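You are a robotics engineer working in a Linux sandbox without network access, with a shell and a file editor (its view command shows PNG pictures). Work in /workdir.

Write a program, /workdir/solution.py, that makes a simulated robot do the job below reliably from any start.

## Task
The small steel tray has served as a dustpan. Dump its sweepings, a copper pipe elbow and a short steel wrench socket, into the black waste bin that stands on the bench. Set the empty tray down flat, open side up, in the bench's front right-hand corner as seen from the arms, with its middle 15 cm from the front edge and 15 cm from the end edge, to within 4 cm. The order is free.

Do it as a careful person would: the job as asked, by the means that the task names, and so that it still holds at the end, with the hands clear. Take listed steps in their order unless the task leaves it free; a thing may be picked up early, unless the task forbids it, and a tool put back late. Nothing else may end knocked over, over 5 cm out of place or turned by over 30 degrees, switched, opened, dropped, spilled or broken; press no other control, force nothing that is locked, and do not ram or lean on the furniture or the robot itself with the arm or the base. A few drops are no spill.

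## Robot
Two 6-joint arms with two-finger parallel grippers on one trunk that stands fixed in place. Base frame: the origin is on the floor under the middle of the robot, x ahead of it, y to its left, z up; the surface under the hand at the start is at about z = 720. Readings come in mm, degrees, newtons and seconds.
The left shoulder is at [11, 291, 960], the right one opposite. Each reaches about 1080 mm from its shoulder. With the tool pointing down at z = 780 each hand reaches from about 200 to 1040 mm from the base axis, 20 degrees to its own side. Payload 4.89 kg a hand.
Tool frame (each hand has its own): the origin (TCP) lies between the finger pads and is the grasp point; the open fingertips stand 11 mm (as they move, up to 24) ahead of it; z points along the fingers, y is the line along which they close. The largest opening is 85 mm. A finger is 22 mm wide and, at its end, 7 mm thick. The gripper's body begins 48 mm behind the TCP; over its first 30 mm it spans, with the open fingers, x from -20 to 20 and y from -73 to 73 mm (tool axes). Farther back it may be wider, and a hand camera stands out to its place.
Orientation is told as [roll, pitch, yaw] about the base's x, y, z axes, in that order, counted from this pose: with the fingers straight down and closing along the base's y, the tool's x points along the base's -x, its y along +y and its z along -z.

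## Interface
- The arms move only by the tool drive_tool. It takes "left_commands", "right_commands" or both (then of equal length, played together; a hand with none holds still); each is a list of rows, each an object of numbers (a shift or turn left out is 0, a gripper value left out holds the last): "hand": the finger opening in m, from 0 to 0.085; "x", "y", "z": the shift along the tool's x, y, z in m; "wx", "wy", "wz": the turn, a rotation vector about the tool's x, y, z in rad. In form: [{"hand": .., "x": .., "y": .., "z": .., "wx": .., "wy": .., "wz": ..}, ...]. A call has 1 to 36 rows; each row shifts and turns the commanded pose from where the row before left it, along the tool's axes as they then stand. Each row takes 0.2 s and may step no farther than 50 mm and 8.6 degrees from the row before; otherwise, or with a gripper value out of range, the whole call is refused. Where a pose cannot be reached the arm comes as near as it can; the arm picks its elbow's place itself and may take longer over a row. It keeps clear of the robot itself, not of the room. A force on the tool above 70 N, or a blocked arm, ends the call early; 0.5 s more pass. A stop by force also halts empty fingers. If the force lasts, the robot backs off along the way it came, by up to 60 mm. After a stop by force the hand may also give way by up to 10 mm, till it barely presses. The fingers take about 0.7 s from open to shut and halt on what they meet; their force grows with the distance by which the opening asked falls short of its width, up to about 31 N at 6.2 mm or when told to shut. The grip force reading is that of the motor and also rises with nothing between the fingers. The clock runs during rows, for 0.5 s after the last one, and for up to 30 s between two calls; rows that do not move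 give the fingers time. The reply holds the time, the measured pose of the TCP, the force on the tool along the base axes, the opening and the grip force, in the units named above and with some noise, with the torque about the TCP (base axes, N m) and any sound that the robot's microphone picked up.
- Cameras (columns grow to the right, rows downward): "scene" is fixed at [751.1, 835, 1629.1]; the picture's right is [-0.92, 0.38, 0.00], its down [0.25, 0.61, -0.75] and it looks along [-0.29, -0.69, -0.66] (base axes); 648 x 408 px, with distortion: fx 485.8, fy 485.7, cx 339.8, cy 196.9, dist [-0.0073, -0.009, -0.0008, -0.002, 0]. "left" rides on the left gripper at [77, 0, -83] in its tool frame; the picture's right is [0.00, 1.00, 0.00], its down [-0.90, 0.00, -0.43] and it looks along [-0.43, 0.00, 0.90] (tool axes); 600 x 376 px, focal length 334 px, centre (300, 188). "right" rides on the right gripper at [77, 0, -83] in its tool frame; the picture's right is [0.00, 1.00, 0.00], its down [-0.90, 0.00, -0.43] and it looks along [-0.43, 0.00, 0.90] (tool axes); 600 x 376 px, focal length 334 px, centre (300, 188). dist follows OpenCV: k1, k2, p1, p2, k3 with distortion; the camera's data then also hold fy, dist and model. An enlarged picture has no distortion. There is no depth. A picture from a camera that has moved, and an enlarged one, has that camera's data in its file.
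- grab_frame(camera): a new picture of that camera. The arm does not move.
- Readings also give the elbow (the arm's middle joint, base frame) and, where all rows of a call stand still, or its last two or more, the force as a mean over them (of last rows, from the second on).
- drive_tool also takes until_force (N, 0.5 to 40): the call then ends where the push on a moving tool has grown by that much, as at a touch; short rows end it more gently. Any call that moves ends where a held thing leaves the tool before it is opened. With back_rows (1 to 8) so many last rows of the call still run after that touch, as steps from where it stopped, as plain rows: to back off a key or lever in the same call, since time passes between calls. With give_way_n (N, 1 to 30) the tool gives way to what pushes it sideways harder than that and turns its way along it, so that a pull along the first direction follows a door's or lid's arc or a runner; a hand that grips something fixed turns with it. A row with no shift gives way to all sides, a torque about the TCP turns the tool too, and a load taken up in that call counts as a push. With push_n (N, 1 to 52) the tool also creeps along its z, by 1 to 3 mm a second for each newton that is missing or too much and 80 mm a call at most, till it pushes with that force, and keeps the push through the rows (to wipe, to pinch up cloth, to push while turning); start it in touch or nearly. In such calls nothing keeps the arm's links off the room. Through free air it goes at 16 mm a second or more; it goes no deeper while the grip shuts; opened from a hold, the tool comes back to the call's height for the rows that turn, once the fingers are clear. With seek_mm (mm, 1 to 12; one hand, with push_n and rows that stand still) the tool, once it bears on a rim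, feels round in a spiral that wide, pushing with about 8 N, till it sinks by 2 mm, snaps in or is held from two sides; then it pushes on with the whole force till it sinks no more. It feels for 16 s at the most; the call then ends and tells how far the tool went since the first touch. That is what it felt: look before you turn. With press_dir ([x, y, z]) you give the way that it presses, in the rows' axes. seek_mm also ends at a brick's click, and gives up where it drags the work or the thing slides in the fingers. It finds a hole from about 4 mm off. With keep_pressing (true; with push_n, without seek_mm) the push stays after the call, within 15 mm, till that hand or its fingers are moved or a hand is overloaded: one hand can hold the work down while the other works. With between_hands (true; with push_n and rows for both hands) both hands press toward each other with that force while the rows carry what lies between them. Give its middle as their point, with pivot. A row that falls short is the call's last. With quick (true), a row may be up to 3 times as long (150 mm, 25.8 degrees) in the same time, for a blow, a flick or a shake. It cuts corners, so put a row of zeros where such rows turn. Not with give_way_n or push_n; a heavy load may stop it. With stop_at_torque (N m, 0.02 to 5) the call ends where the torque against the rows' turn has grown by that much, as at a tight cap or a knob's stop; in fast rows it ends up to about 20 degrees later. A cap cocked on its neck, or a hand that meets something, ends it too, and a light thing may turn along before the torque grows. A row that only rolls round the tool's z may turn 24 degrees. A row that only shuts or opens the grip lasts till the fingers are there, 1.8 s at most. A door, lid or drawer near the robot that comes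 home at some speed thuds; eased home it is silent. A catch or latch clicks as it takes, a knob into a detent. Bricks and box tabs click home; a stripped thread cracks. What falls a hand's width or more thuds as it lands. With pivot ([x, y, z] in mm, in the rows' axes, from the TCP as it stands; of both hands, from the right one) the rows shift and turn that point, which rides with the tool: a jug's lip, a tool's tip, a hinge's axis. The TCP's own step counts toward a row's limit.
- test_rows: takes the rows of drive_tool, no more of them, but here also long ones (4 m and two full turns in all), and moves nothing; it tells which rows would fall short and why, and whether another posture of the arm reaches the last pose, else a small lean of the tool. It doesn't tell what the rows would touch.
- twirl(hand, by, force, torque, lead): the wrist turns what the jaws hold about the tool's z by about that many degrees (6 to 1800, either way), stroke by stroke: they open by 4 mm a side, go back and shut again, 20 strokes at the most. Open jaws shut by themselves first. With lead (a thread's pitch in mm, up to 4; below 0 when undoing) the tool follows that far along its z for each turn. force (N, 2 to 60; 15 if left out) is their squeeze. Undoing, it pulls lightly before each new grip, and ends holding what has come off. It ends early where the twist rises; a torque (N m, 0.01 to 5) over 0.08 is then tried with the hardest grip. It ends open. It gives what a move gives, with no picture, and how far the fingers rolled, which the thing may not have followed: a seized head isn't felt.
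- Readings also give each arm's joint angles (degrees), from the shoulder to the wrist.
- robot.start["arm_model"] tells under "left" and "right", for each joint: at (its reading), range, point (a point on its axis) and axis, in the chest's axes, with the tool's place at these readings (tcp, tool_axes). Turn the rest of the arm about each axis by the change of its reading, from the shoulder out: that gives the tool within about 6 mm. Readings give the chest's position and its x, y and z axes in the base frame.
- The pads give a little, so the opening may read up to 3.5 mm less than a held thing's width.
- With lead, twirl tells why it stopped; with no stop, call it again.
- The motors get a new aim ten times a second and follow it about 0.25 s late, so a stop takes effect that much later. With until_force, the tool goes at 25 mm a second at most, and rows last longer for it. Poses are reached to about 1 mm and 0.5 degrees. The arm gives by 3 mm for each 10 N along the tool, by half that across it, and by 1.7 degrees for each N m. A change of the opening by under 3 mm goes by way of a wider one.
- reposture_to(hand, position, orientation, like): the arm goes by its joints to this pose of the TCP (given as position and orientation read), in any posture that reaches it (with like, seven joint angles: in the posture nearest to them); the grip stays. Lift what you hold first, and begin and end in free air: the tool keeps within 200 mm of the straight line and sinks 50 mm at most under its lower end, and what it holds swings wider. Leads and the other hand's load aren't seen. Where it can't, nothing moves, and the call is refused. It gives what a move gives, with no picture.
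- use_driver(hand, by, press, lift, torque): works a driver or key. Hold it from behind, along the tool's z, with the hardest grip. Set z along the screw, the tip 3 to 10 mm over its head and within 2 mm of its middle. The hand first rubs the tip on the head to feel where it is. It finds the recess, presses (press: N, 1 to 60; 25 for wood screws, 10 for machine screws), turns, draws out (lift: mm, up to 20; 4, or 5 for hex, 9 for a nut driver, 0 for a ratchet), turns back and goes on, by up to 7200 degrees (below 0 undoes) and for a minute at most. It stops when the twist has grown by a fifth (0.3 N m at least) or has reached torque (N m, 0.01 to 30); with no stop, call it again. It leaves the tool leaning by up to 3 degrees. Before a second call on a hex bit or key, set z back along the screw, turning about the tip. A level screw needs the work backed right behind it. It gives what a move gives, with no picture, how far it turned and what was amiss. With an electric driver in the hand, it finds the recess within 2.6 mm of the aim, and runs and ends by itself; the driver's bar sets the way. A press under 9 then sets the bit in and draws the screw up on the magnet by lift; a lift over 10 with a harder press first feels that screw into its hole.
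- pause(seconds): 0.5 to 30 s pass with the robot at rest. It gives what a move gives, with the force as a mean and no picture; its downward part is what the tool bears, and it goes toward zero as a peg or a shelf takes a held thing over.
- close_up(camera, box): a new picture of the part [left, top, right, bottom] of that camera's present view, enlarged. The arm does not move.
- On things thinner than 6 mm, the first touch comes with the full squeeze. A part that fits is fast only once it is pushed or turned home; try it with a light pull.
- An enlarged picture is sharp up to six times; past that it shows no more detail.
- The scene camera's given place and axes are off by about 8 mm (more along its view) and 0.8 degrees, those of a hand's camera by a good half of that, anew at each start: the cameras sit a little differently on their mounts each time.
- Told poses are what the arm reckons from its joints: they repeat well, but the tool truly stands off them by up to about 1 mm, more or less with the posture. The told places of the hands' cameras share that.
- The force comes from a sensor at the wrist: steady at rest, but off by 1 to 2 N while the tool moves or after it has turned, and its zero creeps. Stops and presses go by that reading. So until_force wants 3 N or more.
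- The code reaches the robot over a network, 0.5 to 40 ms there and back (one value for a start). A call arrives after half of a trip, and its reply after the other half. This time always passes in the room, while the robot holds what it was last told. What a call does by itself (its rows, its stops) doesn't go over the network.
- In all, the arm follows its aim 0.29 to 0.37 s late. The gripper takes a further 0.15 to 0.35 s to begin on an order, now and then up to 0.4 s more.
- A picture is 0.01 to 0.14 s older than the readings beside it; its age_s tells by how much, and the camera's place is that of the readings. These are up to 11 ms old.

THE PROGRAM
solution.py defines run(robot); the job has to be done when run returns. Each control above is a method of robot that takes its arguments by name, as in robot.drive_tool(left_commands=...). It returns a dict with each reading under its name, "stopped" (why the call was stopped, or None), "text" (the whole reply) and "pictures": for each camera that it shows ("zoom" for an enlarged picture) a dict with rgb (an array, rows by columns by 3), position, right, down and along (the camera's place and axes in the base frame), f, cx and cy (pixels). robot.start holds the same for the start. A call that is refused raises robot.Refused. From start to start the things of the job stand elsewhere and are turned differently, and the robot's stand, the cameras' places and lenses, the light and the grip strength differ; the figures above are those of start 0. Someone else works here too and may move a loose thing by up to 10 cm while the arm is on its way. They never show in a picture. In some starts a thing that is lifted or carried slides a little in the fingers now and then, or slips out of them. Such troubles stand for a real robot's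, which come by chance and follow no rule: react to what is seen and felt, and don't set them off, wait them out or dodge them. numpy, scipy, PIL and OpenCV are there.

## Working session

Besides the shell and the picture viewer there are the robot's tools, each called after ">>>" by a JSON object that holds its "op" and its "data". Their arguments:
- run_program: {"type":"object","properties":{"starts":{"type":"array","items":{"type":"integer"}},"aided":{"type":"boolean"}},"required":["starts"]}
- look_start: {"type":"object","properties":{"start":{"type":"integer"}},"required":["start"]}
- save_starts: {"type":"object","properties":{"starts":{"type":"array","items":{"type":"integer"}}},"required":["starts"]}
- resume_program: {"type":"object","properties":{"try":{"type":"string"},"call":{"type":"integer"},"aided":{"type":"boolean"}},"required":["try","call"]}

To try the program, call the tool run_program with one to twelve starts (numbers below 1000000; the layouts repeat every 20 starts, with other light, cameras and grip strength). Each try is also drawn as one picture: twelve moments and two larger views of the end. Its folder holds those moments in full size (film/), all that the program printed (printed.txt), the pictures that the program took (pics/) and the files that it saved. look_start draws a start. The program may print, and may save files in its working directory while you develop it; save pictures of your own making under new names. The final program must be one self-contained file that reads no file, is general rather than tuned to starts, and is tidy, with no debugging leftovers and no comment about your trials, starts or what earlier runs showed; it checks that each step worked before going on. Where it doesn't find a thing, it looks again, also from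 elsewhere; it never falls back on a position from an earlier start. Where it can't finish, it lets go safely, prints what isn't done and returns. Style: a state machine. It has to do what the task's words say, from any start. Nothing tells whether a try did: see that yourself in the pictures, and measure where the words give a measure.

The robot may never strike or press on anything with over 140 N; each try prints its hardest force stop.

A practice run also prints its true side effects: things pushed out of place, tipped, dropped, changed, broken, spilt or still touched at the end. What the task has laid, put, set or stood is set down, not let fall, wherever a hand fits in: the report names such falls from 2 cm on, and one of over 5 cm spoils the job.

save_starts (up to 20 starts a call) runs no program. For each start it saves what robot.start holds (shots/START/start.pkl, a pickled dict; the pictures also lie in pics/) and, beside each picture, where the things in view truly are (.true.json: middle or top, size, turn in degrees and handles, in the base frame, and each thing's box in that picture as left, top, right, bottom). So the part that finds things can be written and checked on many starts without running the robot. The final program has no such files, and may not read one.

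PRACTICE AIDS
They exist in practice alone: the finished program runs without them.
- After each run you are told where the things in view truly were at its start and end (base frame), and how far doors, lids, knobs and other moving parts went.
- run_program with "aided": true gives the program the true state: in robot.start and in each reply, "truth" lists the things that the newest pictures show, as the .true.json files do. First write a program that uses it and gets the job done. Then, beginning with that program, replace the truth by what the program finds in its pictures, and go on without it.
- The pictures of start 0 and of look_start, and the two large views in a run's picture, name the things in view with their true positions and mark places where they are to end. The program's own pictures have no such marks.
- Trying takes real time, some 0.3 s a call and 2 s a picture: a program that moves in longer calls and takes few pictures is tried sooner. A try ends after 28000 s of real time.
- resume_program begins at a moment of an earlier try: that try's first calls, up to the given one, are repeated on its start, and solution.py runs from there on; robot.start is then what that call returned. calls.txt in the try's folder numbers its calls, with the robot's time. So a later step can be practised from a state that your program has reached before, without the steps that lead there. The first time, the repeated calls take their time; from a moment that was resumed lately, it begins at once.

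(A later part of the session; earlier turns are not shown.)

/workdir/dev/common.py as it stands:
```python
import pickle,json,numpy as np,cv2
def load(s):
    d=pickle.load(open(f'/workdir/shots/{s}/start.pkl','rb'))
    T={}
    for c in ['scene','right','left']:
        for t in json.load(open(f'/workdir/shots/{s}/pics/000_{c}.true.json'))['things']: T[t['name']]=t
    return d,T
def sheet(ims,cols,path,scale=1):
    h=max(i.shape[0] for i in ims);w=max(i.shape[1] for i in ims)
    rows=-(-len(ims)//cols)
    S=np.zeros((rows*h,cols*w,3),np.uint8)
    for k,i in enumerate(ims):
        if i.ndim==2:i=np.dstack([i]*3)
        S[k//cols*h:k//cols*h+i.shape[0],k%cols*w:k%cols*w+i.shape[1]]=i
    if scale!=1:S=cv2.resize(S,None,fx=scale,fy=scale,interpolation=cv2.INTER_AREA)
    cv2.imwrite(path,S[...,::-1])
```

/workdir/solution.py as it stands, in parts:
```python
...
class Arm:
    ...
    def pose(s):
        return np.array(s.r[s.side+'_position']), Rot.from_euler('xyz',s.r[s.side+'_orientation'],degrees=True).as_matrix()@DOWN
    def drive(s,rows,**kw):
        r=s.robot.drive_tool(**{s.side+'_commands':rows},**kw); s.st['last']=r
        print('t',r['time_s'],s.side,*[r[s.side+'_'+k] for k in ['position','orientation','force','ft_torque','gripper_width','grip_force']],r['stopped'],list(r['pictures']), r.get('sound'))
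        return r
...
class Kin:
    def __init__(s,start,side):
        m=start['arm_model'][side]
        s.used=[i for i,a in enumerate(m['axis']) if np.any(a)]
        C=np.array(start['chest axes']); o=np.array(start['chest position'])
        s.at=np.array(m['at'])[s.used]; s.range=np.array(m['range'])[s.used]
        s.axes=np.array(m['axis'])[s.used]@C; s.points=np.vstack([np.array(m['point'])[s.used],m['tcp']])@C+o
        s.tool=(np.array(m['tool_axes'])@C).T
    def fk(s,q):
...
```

View /workdir/dev/show.png

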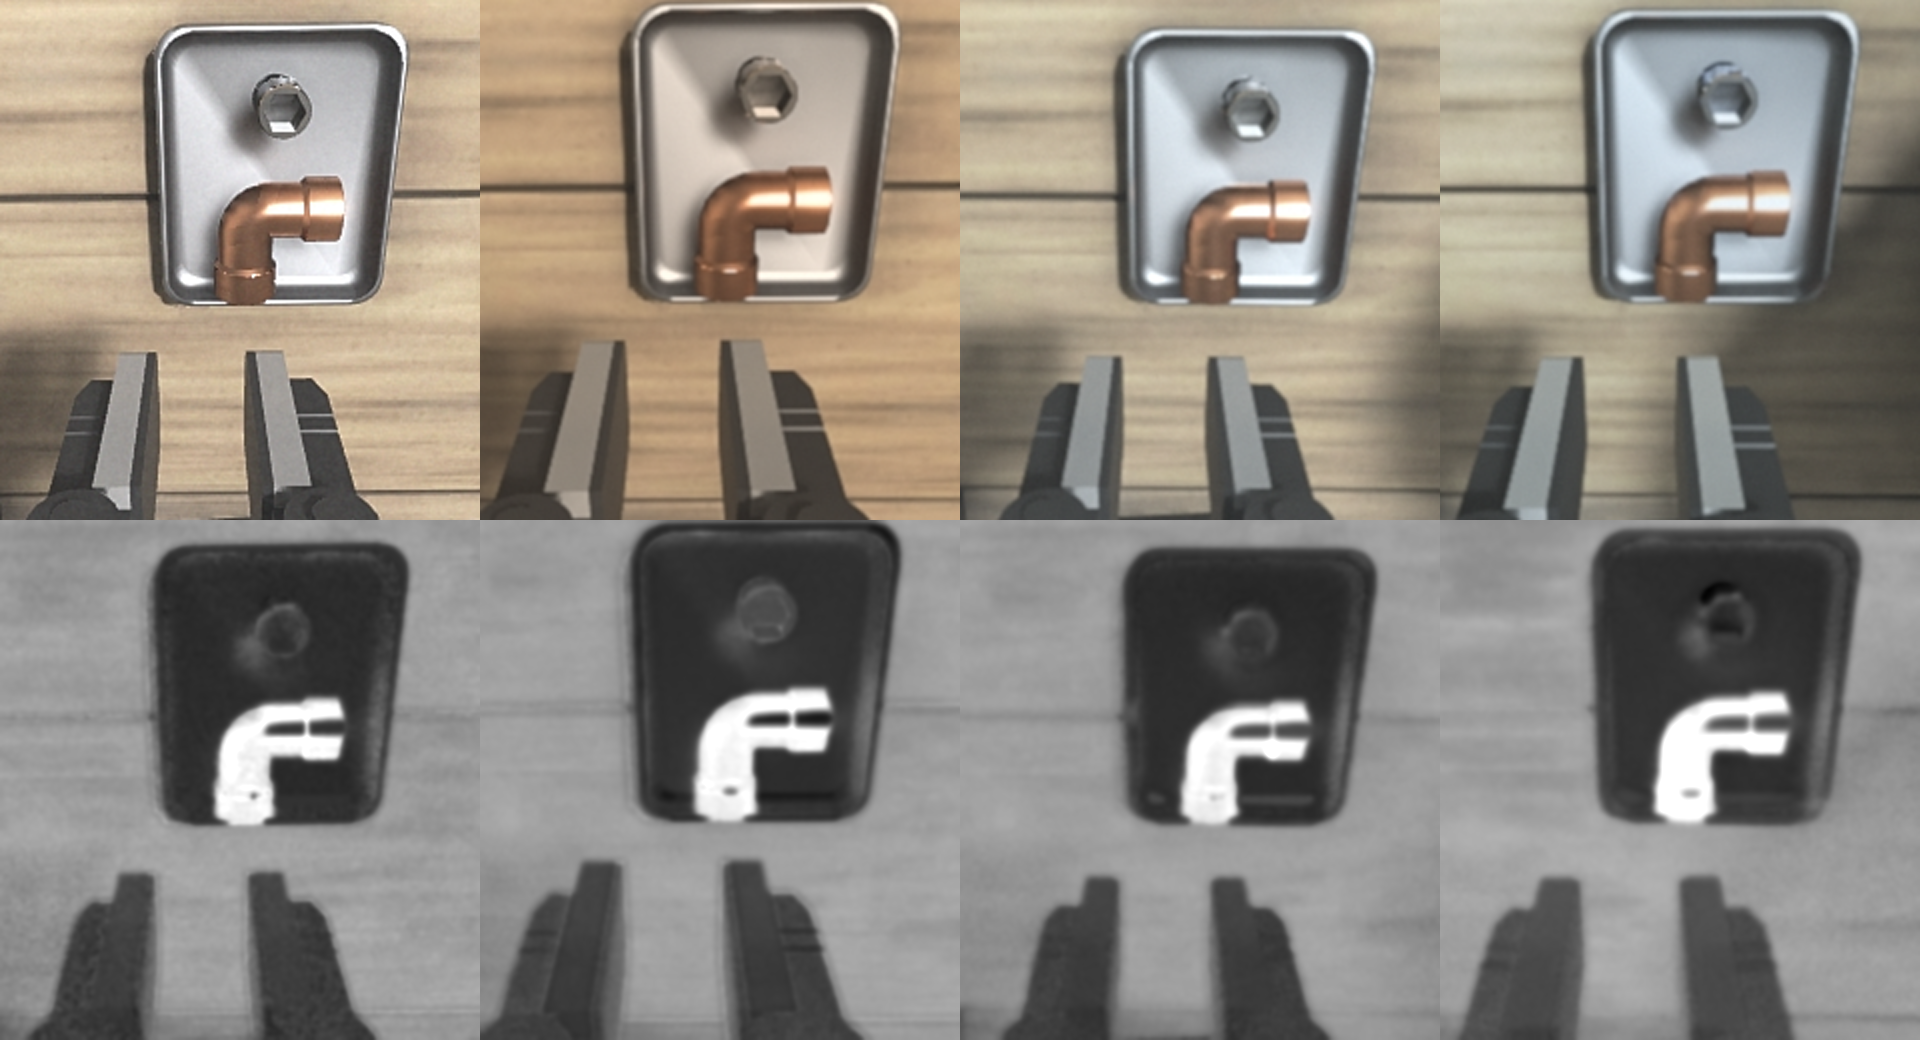

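```bash
cd /workdir; cat > dev/sol.py <<'E'
"""Dump the steel tray into the waste bin and set it down in the bench's front right corner.

The tray is wider than the jaws open, so a leaning hand pinches its side wall and pours by
rolling the wrist. Lengths are in mm, angles in degrees, poses are 4x4 matrices in the base frame.
"""
from dataclasses import dataclass
from itertools import product

import cv2
import numpy as np
from scipy.ndimage import map_coordinates
from scipy.optimize import minimize
from scipy.spatial.transform import Rotation

# The things of the job.
BENCH_Z = 720.0
GOAL_INSET = 150.0
GOAL_TOLERANCE = 18.0
TRAY_HALF = np.array([55.0, 45.0])
TRAY_HEIGHT, TRAY_FLOOR, TRAY_WALL, TRAY_CORNER = 16.0, 4.0, 2.6, 12.0
BIN_HEIGHT, BIN_RIM_RADIUS, BIN_FOOT_RADIUS = 270.0, 120.0, 95.0
RIM_Z = BENCH_Z + BIN_HEIGHT

# The hand, in its tool frame.
FINGERTIP, FINGER_HALF_WIDTH, FINGER_THICKNESS = 24.0, 11.0, 7.0
CAMERA_PLACE = np.array([77.0, 0.0, -83.0])
HAND_SPHERES = np.array([[0, 0, 5, 20], [0, 0, -25, 32], [0, 30, -65, 32], [0, -30, -65, 32],
                         [0, 0, -110, 48], [0, 0, -150, 45], [0, 0, -195, 45], [0, 0, -245, 55],
                         [80, 0, -95, 35]], float)
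LINK_RADIUS = 50.0

# How the tray is handled.
OPENING = 12.0
LEAN = 30.0
POUR_PITCH, POUR_ROLL = 100.0, 150.0
CARRY_Z = RIM_Z + 65.0
BESIDE_BIN = 225.0
BIN_CLEARANCE = 15.0
MAX_SAG = 13.0
TOUCH_FORCE = 4.0

X, Y, Z = np.eye(3)
TOOL_DOWN = np.diag([-1.0, 1.0, -1.0])


class Trouble(Exception):
    """The job cannot go on."""


class Slipped(Exception):
    """The held thing has left the fingers."""


# ---------------------------------------------------------------- geometry

def turn(axis, degrees):
    return cv2.Rodrigues(np.asarray(axis, float) * np.radians(degrees))[0]


def rotation_vector(rotation):
    return Rotation.from_matrix(rotation).as_rotvec()


def pose(position=(0, 0, 0), rotation=np.eye(3)):
    matrix = np.eye(4)
    matrix[:3, :3], matrix[:3, 3] = rotation, position
    return matrix


def apply(frame, points):
    return np.asarray(points) @ frame[:3, :3].T + frame[:3, 3]


def raised(frame, height):
    return pose(height * Z) @ frame


def level(xy, yaw=0.0, z=BENCH_Z):
    return pose([xy[0], xy[1], z], turn(Z, yaw))


def bearing(vector):
    return np.degrees(np.arctan2(vector[1], vector[0]))


def tilt_of(frame):
    return np.degrees(np.arccos(np.clip(frame[2, 2], -1, 1)))


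def pointing(heading, pitch, roll=0.0):
    """Tool rotation with the fingers swung from straight down toward a heading."""
    return turn(Z, heading) @ turn(Y, -pitch) @ TOOL_DOWN @ turn(Z, roll)


def viewpoint(xy, heading, back, height, pitch=0.0):
    """Tool pose that puts the hand's camera behind and above a spot of the bench."""
    rotation = pointing(heading, pitch)
    return pose(apply(level(xy, heading), [-back, 0, height]) - rotation @ CAMERA_PLACE, rotation)


def subdivide(start, waypoints, step, angle):
    """Poses along the waypoints, no more than a step and an angle apart."""
    poses = []
    for end in waypoints:
        change = np.linalg.inv(start) @ end
        shift, twist = change[:3, 3], np.degrees(rotation_vector(change[:3, :3]))
        count = int(max(np.linalg.norm(shift) / step, np.linalg.norm(twist) / angle)) + 1
        poses += [start @ pose(t * shift, turn(twist, t)) for t in np.arange(1, count + 1) / count]
        start = end
    return poses


def grid(half_x, half_y, step, z=0.0):
    """Points of a level rectangle round the origin, as an array of rows (x) by columns (y)."""
    nx, ny = int(half_x / step), int(half_y / step)
    x, y = np.mgrid[-nx:nx + 1, -ny:ny + 1] * float(step)
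    return np.dstack([x, y, np.full_like(x, z)])


def tray_outline(half, grow, z):
    """Points round the tray's rounded rectangle, grown by a margin."""
    points = []
    for quarter in range(4):
        a, b = np.roll(half, quarter) - TRAY_CORNER
        radius = TRAY_CORNER + grow
        side = [[a + radius, y, z] for y in np.linspace(-b, b, 18)]
        arc = [[a + radius * np.cos(t), b + radius * np.sin(t), z] for t in np.radians([18, 36, 54, 72])]
        points.append(np.array(side + arc) @ turn(Z, 90 * quarter).T)
    return np.vstack(points)


def bin_radius(z):
    return np.interp(z, [BENCH_Z, RIM_Z], [BIN_FOOT_RADIUS, BIN_RIM_RADIUS])


# ---------------------------------------------------------------- seeing

class View:
    """A picture with its camera. Brightness and warmth (red over blue) are logarithmic."""

    def __init__(self, picture, fingers=True):
        self.position = np.array(picture["position"], float)
        self.axes = np.array([picture["right"], picture["down"], picture["along"]], float)
        self.focal = np.array([picture["f"], picture.get("fy", picture["f"])])
        self.centre = np.array([picture["cx"], picture["cy"]])
        self.radial = picture.get("dist", (0, 0))[:2]
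        colour = np.log(cv2.GaussianBlur(picture["rgb"].astype(np.float32), (0, 0), 0.8) + 4)
        self.brightness = colour.mean(axis=2)
        self.warmth = colour[..., 0] - colour[..., 2]
        self.clear = np.ones_like(self.warmth)
        if fingers:
            self.clear[int(self.centre[1] + 0.11 * self.focal[1]):] = 0

    def project(self, points):
        local = (points - self.position) @ self.axes.T
        rays = local[..., :2] / np.maximum(local[..., 2:], 1.0)
        r2 = np.minimum((rays ** 2).sum(axis=-1, keepdims=True), 1.0)
        return rays * (1 + self.radial[0] * r2 + self.radial[1] * r2 ** 2) * self.focal + self.centre

    def sample(self, image, points):
        """The image's values where the points appear; zero outside the picture."""
        return read_pixels(image, self.project(points))

    def foreign(self):
        """From -1 where a pixel has the colour of the bench's wood to 1 where it has not."""
        seen = self.warmth[self.clear > 0]
        wood = np.median(seen[seen >= np.median(seen)])
        return np.clip(np.abs(self.warmth - wood) / 0.13 - 1, -1, 1)


def read_pixels(image, pixels):
    return map_coordinates(image, [pixels[..., 1], pixels[..., 0]], order=1)


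def correlate(image, kernel):
    return cv2.filter2D(image.astype(np.float32), -1, kernel.astype(np.float32),
                        borderType=cv2.BORDER_CONSTANT)


def average(mask):
    return mask / mask.sum()


def peak(scores):
    return np.unravel_index(np.argmax(scores), scores.shape)


def find_corner(view):
    """Frame of the bench's front right corner (x inward, y along the front), or None."""
    step = 3.0
    x, y, _ = grid(240, 240, step).transpose(2, 0, 1)
    front = np.sign(x) * average((abs(x) < 7) & (y > 0))
    end = np.sign(y) * average((abs(y) < 7) & (x > 0) & (x < 180))
    inside = average((x > 10) & (x < 160) & (y > 10))
    wood = -view.foreign() * view.clear
    best, corner = CORNER_MIN, None
    for yaw in np.arange(-15, 15.1, 1.5):
        points = apply(level(view.position[:2] + [150, 0], yaw), grid(360, 600, step))
        valid = cv2.erode(view.sample(view.clear, points), np.ones((7, 7))) > 0.99
        light = view.sample(view.brightness, points)
        rise_x, rise_y = (np.tanh(g / 0.12) * valid for g in np.gradient(light))
        edges = np.minimum(correlate(rise_x, abs(front) * (x == 0) + average((x == 0) & (y > 0))),
                           correlate(rise_y, average((y == 0) & (x > 0) & (x < 180))))
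        both = correlate(rise_x, average((x == 0) & (y > 0))) + correlate(rise_y, average((y == 0) & (x > 0) & (x < 180)))
        scores = (edges + both) / 3 * np.clip(2 * correlate(view.sample(wood, points), inside), 0, 1)
        if scores.max() > best:
            best, corner = scores.max(), level(points[peak(scores)], yaw)
    LOG('corner', best)
    return corner


def find_bin(views):
    """Middle of the bin: where its cross-sections look black and their surroundings do not."""
    step = 6.0
    radius = np.linalg.norm(grid(150, 150, step), axis=2)
    area = apply(level([750, 150]), grid(500, 900, step))
    heights = np.linspace(0, BIN_HEIGHT, 5)
    scores = np.zeros(area.shape[:2])
    for view in views:
        black = np.tanh((np.percentile(view.brightness, 80) - 0.65 - view.brightness) / 0.15) * view.clear
        for height in heights:
            size = bin_radius(BENCH_Z + height)
            kernel = average((radius < size) & (radius > size - 40)) - average((radius >= size) & (radius < size + 24))
            scores += correlate(view.sample(black, area + height * Z), kernel + 0.3 * average(radius < size))
    scores /= len(views) * len(heights)
    LOG('bin', scores.max())
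    return area[peak(scores)][:2] if scores.max() > BIN_MIN else None


def spot_trays(view, corner):
    """Poses of tray-sized patches on the bench that are not wood, the likeliest first."""
    step = 3.0
    points = apply(corner @ pose([230, 600, 0]), grid(270, 640, step, TRAY_HEIGHT - 3))
    top = view.sample(view.foreign() * view.clear, points)
    yaws = np.arange(-90, 90, 7.5)
    scores = []
    for yaw in yaws:
        outside = (abs(grid(84, 84, step) @ turn(Z, yaw))[..., :2] - TRAY_HALF).max(axis=2)
        scores.append(correlate(top, average(outside < -2) - average((outside > 2) & (outside < 14))) / 2)
    scores = np.array(scores)
    found = []
    while len(found) < 3 and scores.max() > SPOT_MIN:
        k, i, j = peak(scores)
        LOG('spot', scores.max())
        found.append(level(points[i, j], yaws[k]))
        scores[:, np.linalg.norm(points - points[i, j], axis=2) < 90] = 0
    return found


def fit_tray(view, guess):
    """Exact pose of the tray on the bench from a close view, or None if its outline is not there."""
    foreign = cv2.GaussianBlur(view.foreign(), (0, 0), 1.0)
    offset = np.zeros(3)
    for margins in ([2, 5, 8], [0.8, 2]):
        inner, outer = (np.vstack([tray_outline(TRAY_HALF, sign * m, TRAY_HEIGHT - 1) for m in margins])
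                        for sign in (-1, 1))

        def mismatch(v):
            tray = guess @ level(v, v[2], 0)
            return np.mean(view.sample(foreign, apply(tray, outer)) - view.sample(foreign, apply(tray, inner))) / 2

        result = refine(mismatch, offset, [margins[-1]] * 3)
        offset = result.x
    LOG('fit', -result.fun)
    return guess @ level(offset, offset[2], 0) if result.fun < -FIT_MIN else None


def refine(cost, start, steps):
    simplex = np.vstack([start, start + np.diag(steps)])
    return minimize(cost, start, method="Nelder-Mead",
                    options={"initial_simplex": simplex, "xatol": 0.1, "fatol": 1e-3, "maxfev": 300})


def camera_shift(view, tool):
    """How far the hand's camera sits from its told place (tool axes), from the fingertips, or None."""
    fingers = np.zeros(view.warmth.shape, np.uint8)
    for side in (-1, 1):
        corners = list(product([-FINGER_HALF_WIDTH, FINGER_HALF_WIDTH],
                               side * (OPENING / 2 + np.array([0, FINGER_THICKNESS])), [-12, FINGERTIP]))
        hull = cv2.convexHull(np.round(16 * view.project(apply(tool, corners))).astype(np.int32))
        cv2.fillConvexPoly(fingers, hull, 1, shift=4)
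    left, top, width, _ = cv2.boundingRect(fingers)
    pad, reach = 8, 32
    window = fingers[top - pad:top + 14, left - pad:left + width + pad]
    template = (average(window > 0) - average(window == 0)).astype(np.float32) / 2
    region = view.foreign()[top - pad - reach:top + 14 + reach, left - pad - reach:left + width + pad + reach]
    scores = cv2.matchTemplate(region.astype(np.float32), template, cv2.TM_CCORR)
    LOG('fingers', scores.max(), np.array(peak(scores)[::-1]) - reach)
    if scores.max() < FINGER_MIN:
        return None
    depth = (apply(tool, [FINGER_HALF_WIDTH, 0, FINGERTIP]) - view.position) @ view.axes[2]
    seen = (np.array(peak(scores)[::-1]) - reach) / view.focal * depth
    return -(seen @ view.axes[:2]) @ tool[:3, :3]


def fit_held_tray(view, tool, grip):
    """Pose of the pinched tray in the tool frame, from its shiny rim, or None if the rim is not seen."""
    rim = tray_outline(grip.half, -TRAY_WALL / 2, TRAY_HEIGHT - 0.5)
    light = cv2.GaussianBlur(view.brightness, (0, 0), 1.8)
    pinch = pose([grip.ahead, grip.side * grip.half[1], TRAY_HEIGHT - 3])
    unpinch = np.linalg.inv(pinch)
    nominal = np.linalg.inv(grip.tool) @ pinch
    tip = view.project(apply(tool, [FINGER_HALF_WIDTH, 0, FINGERTIP]))

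    def held(v):
        return nominal @ pose(v[2:], turn(Y, -v[0]) @ turn(X, grip.side * v[1])) @ unpinch

    def mismatch(v):
        points = apply(tool @ held(v), rim)
        pixels = view.project(points)
        across = (np.roll(pixels, -1, axis=0) - np.roll(pixels, 1, axis=0))[:, ::-1] * [1, -1]
        width = 2.5 * view.focal[0] / ((points - view.position) @ view.axes[2])
        across *= (width / np.linalg.norm(across, axis=1))[:, None]
        middle, one, other = read_pixels(light, np.array([pixels, pixels + across, pixels - across]))
        aside, below = (pixels - tip).T
        seen = (one * other > 0) & ((below < -5) | (abs(aside) > 40 + below))
        ridge = np.tanh((middle - one) / 0.2) + np.tanh((middle - other) / 0.2)
        return -np.mean(ridge * seen) / 2 + 0.0015 * (v[2:] @ v[2:])

    starts = [np.array([sag, droop, 0, 0, z], float)
              for sag, droop, z in product(range(-6, 37, 2), range(0, 17, 4), (-3, 0, 3))]
    best = min((refine(mismatch, v, [2, 2, 2, 1, 2]) for v in sorted(starts, key=mismatch)[:4]),
               key=lambda result: result.fun)
    LOG('held', -best.fun, best.x)
    return held(best.x) if best.fun < -HELD_MIN else None


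def clutter(view, tray, half):
    """Points of the tray's floor (base frame) that show the edges of something lying there."""
    points = apply(tray, grid(*(half - 13), 1.0, TRAY_FLOOR + 4))
    light = cv2.GaussianBlur(view.sample(view.brightness, points), (0, 0), 0.8)
    edges = np.hypot(*np.gradient(light))
    LOG('clutter', [(edges > t).sum() for t in (0.04, 0.06, 0.09)])
    return points[edges > 0.06]


def parts_in_bin(view, middle):
    """Names of the sweepings that show on the bin's black floor."""
    return {"elbow", "socket"}


# ---------------------------------------------------------------- moving

class Arm:
    """One arm: its model, to check a path beforehand, and its moves."""

    def __init__(self, robot, side):
        self.robot, self.side = robot, side
        self.readings = robot.start
        self.holding = False
        self.camera_shift = None
        model = robot.start["arm_model"][side]
        chest = pose(robot.start["chest position"], np.transpose(robot.start["chest axes"]))
        self.used = [i for i, axis in enumerate(model["axis"]) if np.any(axis)]
        self.home = np.array(model["at"])[self.used]
        self.axes = np.array(model["axis"])[self.used] @ chest[:3, :3].T
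        self.points = apply(chest, np.vstack([np.array(model["point"])[self.used], model["tcp"]]))
        self.tool_axes = chest[:3, :3] @ np.transpose(model["tool_axes"])
        # Keep off the joints' stops, the stretched or folded elbow and the flat wrist.
        self.limits = np.array(model["range"])[self.used] + [4, -4]
        self.limits[2], self.limits[4] = (14, 148), (25, 155)

    def read(self, name):
        return self.readings[f"{self.side}_{name}"]

    @property
    def tool(self):
        rotation = Rotation.from_euler("xyz", self.read("orientation"), degrees=True).as_matrix()
        return pose(self.read("position"), rotation @ TOOL_DOWN)

    @property
    def base(self):
        return self.points[0, :2]

    def solve(self, joints, target):
        """Joint angles near the given ones that reach the target, with the joints' places; or None."""
        for _ in range(12):
            rotation, points, axes = np.eye(3), [self.points[0]], []
            for axis, link, angle in zip(self.axes, np.diff(self.points, axis=0), joints - self.home):
                axes.append(rotation @ axis)
                rotation = rotation @ turn(axis, angle)
                points.append(points[-1] + rotation @ link)
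            points = np.array(points)
            error = np.r_[(target[:3, 3] - points[-1]) / 300,
                          rotation_vector(target[:3, :3] @ (rotation @ self.tool_axes).T)]
            if abs(error).max() < 0.003:
                return joints, points
            jacobian = np.hstack([np.cross(axes, points[-1] - points[:-1]) / 300, axes])
            joints = joints + np.degrees(np.linalg.solve(jacobian @ jacobian.T + 1e-3 * np.eye(6), jacobian @ error))
        return None

    def can_follow(self, waypoints, bin_middle):
        """Whether the arm gets along the waypoints within its limits and clear of the bin."""
        joints = np.array(self.read("joint angles"))[self.used]
        for target in subdivide(self.tool, waypoints, 70, 15):
            solution = self.solve(joints, target)
            if solution is None:
                return False
            joints, points = solution
            if np.any(joints < self.limits[:, 0]) or np.any(joints > self.limits[:, 1]):
                return False
            if bin_middle is not None and self.gap_to_bin(points, target, bin_middle) < BIN_CLEARANCE:
                return False
        return True

    @staticmethod
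    def gap_to_bin(points, tool, middle):
        along = np.linspace(-0.2, 1, 7)[:, None]
        links = np.vstack([a + along * (b - a) for a, b in zip(points[2:5], points[3:6])])
        centres = np.vstack([apply(tool, HAND_SPHERES[:, :3]), links])
        radii = np.r_[HAND_SPHERES[:, 3], np.full(len(links), LINK_RADIUS)]
        beside = np.linalg.norm(centres[:, :2] - middle, axis=1) - bin_radius(centres[:, 2])
        return np.min(np.hypot(np.maximum(beside, 0), np.maximum(centres[:, 2] - RIM_Z, 0)) - radii)

    def route(self, target, bin_middle):
        """Waypoints to the target, straight or else over the bin's height; None if there is no way."""
        here = self.tool
        high = [raised(frame, max(0, RIM_Z + 110 - frame[2, 3])) for frame in (here, target)]
        ways = ([target], [high[0], target], [high[1], target], high + [target])
        return next((way for way in ways if self.can_follow(way, bin_middle)), None)

    def drive(self, rows, **options):
        """Play the rows; tell whether they ran to their end."""
        for first in range(0, len(rows), 36):
            self.readings = self.robot.drive_tool(**{f"{self.side}_commands": rows[first:first + 36]}, **options)
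            if self.holding and self.read("gripper_width") < 1.0:
                self.holding = False
                raise Slipped
            if self.readings["stopped"]:
                return False
        return True

    def rows(self, waypoints, step, angle):
        poses = [self.tool] + subdivide(self.tool, waypoints, step, angle)
        changes = [np.linalg.inv(a) @ b for a, b in zip(poses, poses[1:])]
        return [dict(zip(("x", "y", "z", "wx", "wy", "wz"),
                         np.r_[change[:3, 3] / 1000, rotation_vector(change[:3, :3])].tolist()))
                for change in changes]

    def move(self, waypoints):
        if not self.drive(self.rows(waypoints, 36 if self.holding else 48, 8.4)):
            raise Trouble(f"the {self.side} arm was stopped ({self.readings['stopped']})")
        if np.linalg.norm(self.tool[:3, 3] - waypoints[-1][:3, 3]) > 20:
            raise Trouble(f"the {self.side} arm fell short of its pose")

    def feel_toward(self, target):
        """Creep toward the target; tell whether something was touched on the way."""
        return not self.drive(self.rows([target], 3.5, 2), until_force=TOUCH_FORCE)

    def set_opening(self, opening):
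        self.holding = False
        self.drive([{"hand": opening / 1000}])

    def look(self):
        view = View(self.robot.grab_frame(camera=self.side)["pictures"][self.side])
        if self.camera_shift is not None:
            view.position += self.tool[:3, :3] @ self.camera_shift
        return view


@dataclass
class Grip:
    """A pinch on a tray wall. The tray's frame lies in the middle of its underside, x along that wall."""
    half: np.ndarray
    side: int
    ahead: float

    @property
    def tool(self):
        """The tool's pose in the tray's frame, its lowest fingertip corner just over the floor."""
        rotation = pointing(0, LEAN)
        tip = [self.ahead, self.side * (self.half[1] - TRAY_WALL / 2),
               TRAY_FLOOR + 1 + FINGER_HALF_WIDTH * np.sin(np.radians(LEAN))]
        return pose(tip - FINGERTIP * rotation[:, 2], rotation)

    def pour(self, middle, heading, short):
        """The tray's poses over the bin, from level to tipped over its far wall.

        While it is still level, it may stay short of the bin's middle, as the arm then reaches least.
        """
        poses = []
        for t in np.linspace(0, 1, 6):
            rotation = pointing(heading, LEAN + t * (POUR_PITCH - LEAN), t * self.side * POUR_ROLL)
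            place = apply(level(middle, heading, CARRY_Z + 25 * t),
                          [-short * max(0, 1 - 2.5 * t), self.side * 15 * (1 - t), 0])
            poses.append(pose(place, rotation @ pointing(0, LEAN).T))
        return poses


# ---------------------------------------------------------------- the job

class Job:
    """The state machine: each state does and checks one step and returns the next state."""

    def __init__(self, robot):
        self.robot = robot
        self.left, self.right = Arm(robot, "left"), Arm(robot, "right")
        self.arm = self.right
        self.corner = self.goal = self.bin = None
        self.tray = None          # pose on the bench, x along its length
        self.litter = None        # where something lies in the tray
        self.grip = None
        self.picked_at = None     # pose on the bench, x along the pinched wall
        self.held = None          # that frame in the tool frame, as last seen
        self.full = True
        self.set_down_gently = False
        self.in_bin = set()
        self.grasps = 0

    def run(self):
        state = self.survey
        try:
            for _ in range(80):
                try:
                    LOG('STATE', state.__name__)
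                    state = state()
                except Slipped:
                    state = self.recover
                if state is None:
                    return
            raise Trouble("too many steps had to be repeated")
        except (Trouble, self.robot.Refused) as why:
            self.give_up(why)

    # ---- states

    def survey(self):
        """Find the bin and the bench's corner."""
        self.bin = find_bin([View(self.robot.start["pictures"]["scene"], fingers=False)])
        for arm in (self.left, self.right):
            arm.set_opening(OPENING)
        self.stand_aside(self.left)
        self.locate_bin()
        self.corner = self.locate_corner()
        self.goal = self.corner @ pose([GOAL_INSET, GOAL_INSET, 0])
        return self.search_tray

    def search_tray(self):
        """Look along the front of the bench from high up, and make sure of what is spotted from near."""
        for along, inward in ((380, 170), (150, 170), (650, 170), (380, 300), (900, 170)):
            spot = apply(self.corner, [inward, along, 0])
            if not self.visit([viewpoint(spot, 0, back, 480) for back in (130, 220)], (self.right, self.left)):
                continue
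            for guess in spot_trays(self.arm.look(), self.corner):
                if self.inspect(guess, (self.right, self.left)):
                    return self.decide
        raise Trouble("the tray is not to be seen on the bench")

    def decide(self):
        """Choose what the tray needs next, and the arm and pinch that can do it."""
        if self.tray_is_placed():
            return self.check_bin
        for arm in (self.right, self.left):
            for self.picked_at, self.grip in self.pinches():
                if not self.can_do_job(arm):
                    continue
                if arm is self.arm:
                    return self.grasp
                return self.decide if self.inspect(self.tray, [arm]) else self.search_tray
        raise Trouble("neither arm can pinch the tray and bring it where it has to go")

    def grasp(self):
        """Straddle the wall, feel for the tray's floor and pinch."""
        self.grasps += 1
        if self.grasps > 10:
            raise Trouble("the tray could not be kept in the fingers")
        if self.locate_bin() > 20:
            return self.decide
        arm, target = self.arm, self.picked_at @ self.grip.tool
        arm.move([raised(target, 60), raised(target, 34)])
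        touched = arm.feel_toward(raised(target, -7))
        height = arm.tool[2, 3] - target[2, 3]
        LOG('touch', touched, height)
        if touched and height < 4:
            arm.move([raised(target, height + 1)])
            arm.set_opening(0)
            self.held = np.linalg.inv(self.grip.tool)
            if 1.5 < arm.read("gripper_width") < 5 and self.sag() < MAX_SAG / 2:
                arm.holding, self.set_down_gently = True, False
                return self.lift if self.full else self.carry_to_corner
        self.let_go()
        return self.look_again

    def lift(self):
        """Raise the tray beside the bin; take it back for a new grip if it has sagged."""
        self.carry([raised(self.picked_at, 8), raised(self.picked_at, 30), self.beside_bin()])
        return self.pour if self.sag() < MAX_SAG else self.put_back

    def pour(self):
        """Bring the tray over the bin, tip it, level it and take it off the bin again."""
        self.locate_bin()
        path = self.pour_path(self.arm, [])
        if path is None:
            return self.put_back
        self.carry(path[:1])
        if self.locate_bin() > 20:
            return self.pour
        if self.sag() < 1.5 * MAX_SAG:
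            path = self.pour_path(self.arm, [])
            if path is not None:
                self.carry(path)
                self.full = "thud" not in str(self.arm.readings.get("heard"))
                self.carry(path[-2::-1])
        self.carry([self.beside_bin()])
        return self.put_back if self.full else self.carry_to_corner

    def carry_to_corner(self):
        """Take the empty tray to the corner, or back for the other arm if this one does not reach."""
        path = [raised(self.goal, 35)]
        if self.held_pose()[2, 3] < BENCH_Z + 30:
            path.insert(0, raised(self.picked_at, 35))
        if not self.arm.can_follow(self.tool_path(path + [self.goal]), self.bin):
            return self.put_back
        self.carry(path)
        return self.set_down(self.goal)

    def put_back(self):
        self.carry([raised(self.picked_at, 35)])
        return self.set_down(self.picked_at)

    def look_again(self):
        return self.decide if self.inspect(self.tray, [self.arm]) else self.search_tray

    def recover(self):
        print("The tray slipped out of the fingers; looking for it.")
        self.set_down_gently = False
        self.let_go()
        return self.search_tray

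    def check_bin(self):
        """Look into the bin for both parts."""
        for heading in (0, -50, 40):
            if not self.visit([viewpoint(self.bin, heading, 45, 450, -8)], (self.left, self.right)):
                continue
            floor = self.arm.look().project(apply(level(self.bin), grid(105, 105, 105)))
            box = np.r_[floor.min(axis=(0, 1)).clip(0), floor.max(axis=(0, 1))].round().tolist()
            picture = self.robot.close_up(camera=self.arm.side, box=box)["pictures"]["zoom"]
            self.in_bin |= parts_in_bin(View(picture, fingers=False), self.bin)
            if len(self.in_bin) == 2:
                return self.finish
        raise Trouble("not both parts are to be seen in the bin")

    def finish(self):
        self.stand_aside(self.arm)
        print("Done: the elbow and the socket are in the bin, and the empty tray stands in the corner.")

    def give_up(self, why):
        """Set down whatever is held, clear the hands and tell what is not done."""
        try:
            if self.arm.holding:
                if self.held_pose()[2, 3] > RIM_Z:
                    self.carry([self.beside_bin()])
                self.put_back()
            self.stand_aside(self.arm)
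        except (Trouble, Slipped, self.robot.Refused):
            self.arm.set_opening(OPENING)
        print(f"Gave up: {why}.")
        for part in sorted({"elbow", "socket"} - self.in_bin):
            print(f"Not done: the {part} has not been seen in the bin.")
        if not self.tray_is_placed():
            print("Not done: the empty tray has not been set down in the corner.")

    # ---- looking

    def other(self, arm):
        return self.left if arm is self.right else self.right

    def stand_aside(self, arm, forward=0.0):
        """Wait high up on the arm's own side, with its camera on the bin."""
        post = np.r_[arm.base + [380 + forward, 300 if arm is self.left else -30], RIM_Z + 330]
        sight = np.r_[(700, 200) if self.bin is None else self.bin, BENCH_Z + BIN_HEIGHT / 2] - post
        pitch = np.degrees(np.arctan2(np.linalg.norm(sight[:2]), -sight[2])) - 12
        for share in (1, 0.75, 0.5, 0):
            target = pose(post, pointing(bearing(sight), share * pitch))
            if np.allclose(target, arm.tool, atol=0.03, rtol=0.02):
                return
            way = arm.route(target, self.bin)
            if way:
                return arm.move(way)
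        raise Trouble(f"the {arm.side} arm cannot get out of the way")

    def visit(self, targets, arms):
        """Bring the first arm that can to one of the poses, the other one aside; tell whether one could."""
        for arm, target in product(arms, targets):
            way = arm.route(target, self.bin)
            if way:
                if arm is not self.arm:
                    self.stand_aside(self.arm)
                    self.arm = arm
                arm.move(way)
                return True
        return False

    def locate_bin(self):
        """Find the bin anew with the scene camera and the idle hand; tell how far it has moved."""
        idle = self.other(self.arm)
        for forward in (None, 120, -80):
            if forward is not None:
                self.stand_aside(idle, forward)
            scene = View(self.robot.grab_frame(camera="scene")["pictures"]["scene"], fingers=False)
            middle = find_bin([scene, idle.look()])
            if middle is not None:
                moved = 0.0 if self.bin is None else np.linalg.norm(middle - self.bin)
                self.bin = middle
                CHECK('bin', middle)
                return moved
        raise Trouble("the bin is not to be seen")

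    def locate_corner(self):
        """The bench's corner, once two views agree on it."""
        seen = [find_corner(View(self.robot.start["pictures"]["right"]))]
        for forward, aside in ((0, 0), (-60, -90), (60, 90), (-120, 200), (80, -220)):
            around = self.right.base + [450, 0] if seen[-1] is None else seen[-1][:2, 3]
            if self.visit([viewpoint(around + [forward, 120 + aside], 0, -30, 400, -10)], [self.right]):
                corner = find_corner(self.right.look())
                if corner is not None and any(
                        np.linalg.norm(corner[:2, 3] - old[:2, 3]) < 20 for old in seen if old is not None):
                    CHECK('corner', corner)
                    return corner
                seen.append(corner)
        raise Trouble("the bench's front right corner is not to be seen")

    def inspect(self, guess, arms):
        """Measure the tray and what lies in it from close by; tell whether it is there."""
        for heading, back, height in ((0, 62, 260), (25, 62, 280), (-25, 70, 300)):
            if not self.visit([viewpoint(guess[:2, 3], heading, back, height)], arms):
                continue
            arm, view = self.arm, self.arm.look()
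            if arm.camera_shift is None:
                arm.camera_shift = camera_shift(view, arm.tool)
                if arm.camera_shift is None:
                    continue
                view.position += arm.tool[:3, :3] @ arm.camera_shift
            for spotted in spot_trays(view, self.corner)[:1]:
                guess, tray = spotted, fit_tray(view, spotted)
                if tray is not None:
                    self.tray, self.litter = tray, clutter(view, tray, TRAY_HALF)
                    self.full = len(self.litter) > 40
                    CHECK('tray', tray)
                    return True
        return False

    def sag(self):
        """See how the tray hangs in the fingers; tell how far it has tilted there."""
        held = fit_held_tray(self.arm.look(), self.arm.tool, self.grip)
        if held is None:
            return np.inf
        self.held = held
        CHECK('held', self.held_pose(), self.arm.tool, self.grip, self.arm.camera_shift)
        return tilt_of(self.grip.tool @ held)

    def tray_is_placed(self):
        return (self.set_down_gently and not self.full
                and np.linalg.norm(self.tray[:2, 3] - self.goal[:2, 3]) < GOAL_TOLERANCE)

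    # ---- planning

    def pinches(self):
        """Tray frames and pinches, best first: clear of the contents, the wrist on the robot's side."""
        options = []
        for quarter, side, share in product(range(4), (-1, 1), (0.47, -0.1)):
            frame, half = self.tray @ level([0, 0], 90 * quarter, 0), np.roll(TRAY_HALF, quarter)
            askew = abs(bearing(self.corner[:3, :3].T @ frame[:3, 0]))
            grip = Grip(half, side, share * half[0])
            finger = apply(frame, [grip.ahead - 5, side * (half[1] - 6), 0])
            crowded = np.sum(np.linalg.norm(self.litter[:, :2] - finger[:2], axis=1) < 12) > 5
            if askew < 65:
                options.append((askew + 10 * side + 60 * (share < 0) + 200 * crowded, frame, grip))
        return [option[1:] for option in sorted(options, key=lambda option: option[0])]

    def can_do_job(self, arm):
        """Whether the arm, with the chosen pinch, gets a full tray to pour or an empty one to the corner."""
        self.held = np.linalg.inv(self.grip.tool)
        approach = [raised(self.picked_at, height) for height in (150, 0, 35)]
        way = arm.route(self.tool_path(approach)[0], self.bin)
        if way is None:
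            return False
        if self.full:
            way += self.tool_path(approach + [self.beside_bin()])
            return arm.can_follow(way, self.bin) and self.pour_path(arm, way) is not None
        return arm.can_follow(way + self.tool_path(approach + [raised(self.goal, 35), self.goal]), self.bin)

    def pour_path(self, arm, lead_in):
        """The tray's poses for a pour that the arm can do after the lead-in, or None."""
        outward = bearing(self.bin - arm.base)
        for short, swing in product((0, 30, 55), (-10, 10, -30, 30, -50, 50, -70, 70)):
            path = self.grip.pour(self.bin, outward + swing, short)
            if arm.can_follow(lead_in + self.tool_path(path), self.bin):
                LOG('pour', arm.side, self.grip.side, short, swing)
                return path
        return None

    def beside_bin(self):
        """The tray's pose at carrying height next to the bin, on the side where it was picked up."""
        away = self.picked_at[:2, 3] - self.bin
        return level(self.bin + away / np.linalg.norm(away) * BESIDE_BIN, bearing(self.picked_at[:, 0]), CARRY_Z)

    # ---- handling

    def held_pose(self):
        return self.arm.tool @ self.held

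    def tool_path(self, tray_poses):
        return [tray @ np.linalg.inv(self.held) for tray in tray_poses]

    def carry(self, tray_poses):
        self.arm.move(self.tool_path(tray_poses))

    def set_down(self, place):
        """Level the tray, lower it until it bears on the bench and let go; return the next state."""
        self.sag()
        self.carry([raised(place, 14)])
        for _ in range(3):
            self.arm.feel_toward(self.tool_path([raised(place, -12)])[0])
            LOG('down', self.held_pose()[2, 3] - BENCH_Z)
            if self.held_pose()[2, 3] < BENCH_Z + 6:
                CHECK('release', self.held_pose())
                self.tray = place @ level([0, 0], 0 if self.grip.half[0] > self.grip.half[1] else 90, 0)
                self.set_down_gently = True
                self.let_go()
                return self.look_again
        raise Trouble("something is in the way under the tray")

    def let_go(self):
        self.arm.set_opening(OPENING)
        if self.arm.tool[2, 3] < BENCH_Z + 100:
            self.arm.move([raised(self.arm.tool, 20), raised(self.arm.tool, 65)])


def run(robot):
    Job(robot).run()
E
cat > dev/wrap.py <<'E'

CORNER_MIN=0.3; BIN_MIN=0.3; SPOT_MIN=0.3; FIT_MIN=0.3; FINGER_MIN=0.3; HELD_MIN=0.05
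import pickle as _pk, time as _time
_S={'f':None,'r':None,'n':0,'pics':{}}
np.set_printoptions(precision=1,suppress=True,linewidth=200)
def LOG(*a):
    _S['last']=a; _S.setdefault('all',[]).append(a)
    if _S['f']: print(*[round(float(x),2) if isinstance(x,(float,np.floating)) else (np.array(x) if isinstance(x,list) else x) for x in a],file=_S['f'])
def _true(n):
    for t in (_S['r'] or {}).get('truth',[]) or []:
        if n in t['name']: _S[n]=t; return t
    return _S.get(n) if n=='bench' else None
def CHECK(kind,v,*more):
    if not _S['f']: return
    t=_true({'bin':'waste bin','corner':'bench'}.get(kind,'screw tray'))
    if kind=='bin': LOG('  ERR bin',v-t['centre'][:2] if t else 'na',v)
    elif kind=='corner': LOG('  ERR corner',v[:2,3]-(np.array(t['top'][:2])-[475,605]) if t else 'na',bearing(v[:,0]),v[:2,3])
    else: LOG('  ERR',kind,apply(v,[0,0,8])-t['centre'] if t else 'na','yaw',(bearing(v[:,0])-t['yaw']+45)%90-45 if t else 'na','tilt',tilt_of(v),t and t['tilt'],apply(v,[0,0,8]))
    _S['n']+=1
    _pk.dump(dict(kind=kind,v=v,more=[m.__dict__ if isinstance(m,Grip) else m for m in more],truth=_S['r'].get('truth'),pics=_S['hist'][-2:] if kind=='bin' else _S['hist'][-1:]),open(f"chk_{_S['n']:02d}_{kind}.pkl",'wb'))
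class _Spy:
    def __init__(s,r): s.r=r; s.start=r.start; s.Refused=r.Refused; _S['r']=r.start; _true('bench'); _S['hist']=[]
    def __getattr__(s,n):
        def f(**k):
            if 'HOOK' in globals(): k=HOOK(s.r,n,k) or k
            r=getattr(s.r,n)(**k); _S['r']=r
            _S['hist']=(_S['hist']+list(r['pictures'].values()))[-2:]
            if n=='drive_tool':
                a='left' if 'left_commands' in k else 'right'
                LOG('    t',r['time_s'],a,len(k[a+'_commands']),r[a+'_position'],r[a+'_joint angles'],r[a+'_gripper_width'],r.get('heard') or '',(r['stopped'] or '')[:70])
            return r
        return f
_run=run
def run(robot):
    _S['f']=open('log.txt','w',buffering=1)
    _run(_Spy(robot))
    LOG('END',*[(t['name'],t['centre'],t['tilt']) for t in map(_true,('elbow','socket','screw tray','waste bin')) if t])
E
cat > dev/mk.sh <<'E'
#!/bin/sh
cd /workdir; cat dev/sol.py dev/wrap.py $@ > solution.py; cp solution.py dev/S.py
E
chmod +x dev/mk.sh; dev/mk.sh; cd dev; cat > t5.py <<'E'
from common import *; import S, time
from S import *
rows=[]
for s in range(60):
    d,T=load(s); P=d['pictures']; S._S['all']=[]
    t0=time.time(); v=View(P['right']); c=find_corner(v); sc=S._S['last'][1]; t1=time.time()
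    ct=np.array(T['plank bench top']['top'][:2])-[475,605]
    b=find_bin([View(P['scene'],False)]); sb=S._S['last'][1]; t2=time.time()
    S._S['all']=[]; tr=spot_trays(View(P['right'],False),level(ct)); t3=time.time()
    print(s,'corner',None if c is None else c[:2,3]-ct,round(float(sc),2),'bin',None if b is None else b-T['waste bin']['centre'][:2],round(sb,2),'tray',tr[0][:2,3]-T['screw tray']['centre'][:2] if tr else None,[round(float(a[1]),2) for a in S._S['all']])
print(t1-t0,t2-t1,t3-t2)
E
python3 t5.py
```

```text
0 corner [-1.8 -4.5] 0.93 bin [-2. -9.] 0.61 tray [ 1. -4.] [0.71, 0.37, 0.33]
1 corner [-9.3 -4.6] 0.92 bin [ 6. 33.] 0.94 tray [-11.  -1.] [0.59, 0.38, 0.36]
2 corner [-10.3  -0.6] 0.51 bin [-16.   3.] 1.03 tray [-8.  2.] [0.51, 0.36, 0.33]
3 corner [-3.9 -2.6] 0.89 bin [-3.  6.] 0.95 tray [ 4. -4.] [0.7, 0.41, 0.38]
4 corner [-17.    0.4] 0.93 bin [ -7. -23.] 1.01 tray [-11.   2.] [0.74, 0.4, 0.38]
5 corner [-16.2  -8.9] 0.91 bin [-8. -7.] 0.91 tray [-8. -4.] [0.59, 0.36, 0.36]
6 corner [-12.7 -11.6] 0.9 bin [-16.  -7.] 0.87 tray [-5.  2.] [0.73, 0.4, 0.39]
7 corner [-1.2 -3.1] 0.9 bin [ 5. 17.] 0.94 tray [ 1. -1.] [0.66, 0.37, 0.36]
8 corner [-7.3 -4.3] 0.92 bin [1. 0.] 0.92 tray [-5. -1.] [0.72, 0.42, 0.32]
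9 corner [-10.8  -1.9] 0.88 bin [-11.   3.] 0.87 tray [-5. -1.] [0.62, 0.36, 0.32]
10 corner [ -7.5 -11. ] 0.9 bin [-18.  14.] 0.73 tray [-5. -7.] [0.63, 0.35, 0.35]
11 corner [-11.4  -8.1] 0.91 bin [-62.  13.] 0.79 tray [-8. -4.] [0.65, 0.37, 0.37]
12 corner [-11.2   2.9] 0.88 bin [-2.  4.] 0.82 tray [-5. -1.] [0.58, 0.39, 0.36]
13 corner [-9.  -0.7] 0.9 bin [ 3. -4.] 0.97 tray [-5.  2.] [0.64, 0.38, 0.35]
14 corner [-2.  -1.2] 0.92 bin [1. 9.] 1.0 tray [ 4. -4.] [0.7, 0.39, 0.38]
15 corner [-6.  -4.8] 0.9 bin [ -5. -14.] 0.98 tray [-2. -1.] [0.67, 0.41, 0.38]
16 corner [-8.2 -5. ] 0.91 bin [-6. 29.] 0.87 tray [-2. -7.] [0.71, 0.39, 0.31]
17 corner [-15.4  -6.1] 0.85 bin [-1.  7.] 0.95 tray [-8.  2.] [0.61, 0.37, 0.33]
18 corner [-13.2   2.4] 0.43 bin [-1. -2.] 0.77 tray [-5. -1.] [0.44, 0.33, 0.32]
19 corner [-12.7  -0.5] 0.91 bin [ 15. -18.] 0.96 tray [-8. -4.] [0.58, 0.37, 0.34]
20 corner [-5.3 -4.4] 0.93 bin [-68.  -9.] 0.7 tray [-2. -4.] [0.78, 0.38, 0.35]
21 corner [-8.9 -5.7] 0.53 bin [-66. -27.] 0.78 tray [-5. -1.] [0.51, 0.37, 0.36]
22 corner [-13.2  -5.7] 0.94 bin [-16.  15.] 0.99 tray [-8. -4.] [0.61, 0.39, 0.38]
23 corner [-9.4 -4.1] 0.86 bin [-63. -36.] 0.62 tray [ 4. -4.] [0.56, 0.37, 0.37]
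24 corner [-1.5 -2. ] 0.9 bin [  5. -11.] 0.93 tray [ 4. -1.] [0.62, 0.4, 0.4]
25 corner [  0.1 -15.2] 0.75 bin [  4. -13.] 0.95 tray [10. -7.] [0.53, 0.33, 0.31]
26 corner [-7.6  2.5] 0.92 bin [-10.  29.] 0.92 tray [-2.  5.] [0.63, 0.4, 0.39]
27 corner [-9.5 -9.5] 0.89 bin [ -223. -1021.] 0.65 tray [-8. -7.] [0.69, 0.38, 0.36]
28 corner [-10.   -4.5] 0.92 bin [ 7. 24.] 0.96 tray [-2. -1.] [0.69, 0.42, 0.35]
29 corner [-3.7 -2.1] 0.86 bin [-5. -3.] 0.97 tray [10. -1.] [0.6, 0.35, 0.35]
30 corner [-10.4  -6.5] 0.93 bin [-6.  2.] 0.84 tray [-2. -1.] [0.61, 0.36, 0.33]
31 corner [ -6.4 -12.1] 0.9 bin [ 34. -41.] 1.05 tray [ 1. -7.] [0.63, 0.37, 0.36]
32 corner [-8.6 10.2] 0.83 bin [-8. -8.] 0.64 tray [-8.  2.] [0.47, 0.35, 0.35]
33 corner [-5.7 -1.9] 0.92 bin [-9. 38.] 0.88 tray [-2. -4.] [0.72, 0.37, 0.36]
34 corner [-6.5 -3.6] 0.87 bin [ -215. -1167.] 0.67 tray [-2.  2.] [0.67, 0.41, 0.4]
35 corner [-13.1  -8.7] 0.89 bin [-29.  -2.] 0.67 tray [-8. -4.] [0.64, 0.38, 0.36]
36 corner [-1.  -1.9] 0.88 bin [12.  5.] 0.93 tray [ 1. -1.] [0.59, 0.38, 0.33]
37 corner [-0.7  0.5] 0.92 bin [17. 13.] 0.92 tray [ 7. 11.] [0.54, 0.34]
38 corner [-7.1 -9.2] 0.9 bin [-13.  -8.] 0.99 tray [-2. -4.] [0.61, 0.36, 0.33]
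39 corner [-13.6  -6.6] 0.83 bin [-9. 24.] 0.87 tray [-8. -7.] [0.57, 0.33]
40 corner [-9.5 -1.8] 0.86 bin [-8. -9.] 0.97 tray [-5. -7.] [0.58, 0.36, 0.35]
41 corner [-6.4 -5.6] 0.88 bin [ 18. -15.] 0.97 tray [-2. -1.] [0.61, 0.4, 0.36]
42 corner [-4.  -0.1] 0.89 bin [-76. -69.] 0.66 tray [1. 5.] [0.6, 0.42, 0.38]
43 corner [-5.1 -8.5] 0.86 bin [  9. -12.] 0.97 tray [ 1. -7.] [0.59, 0.35, 0.33]
44 corner [-5.3 -4.9] 0.9 bin [ -199. -1043.] 0.58 tray [7. 2.] [0.76, 0.42, 0.4]Traceback (most recent call last):
  File "/workdir/dev/t5.py", line 7, in <module>
    ct=np.array(T['plank bench top']['top'][:2])-[475,605]
                ~^^^^^^^^^^^^^^^^^^^
KeyError: 'plank bench top'
```

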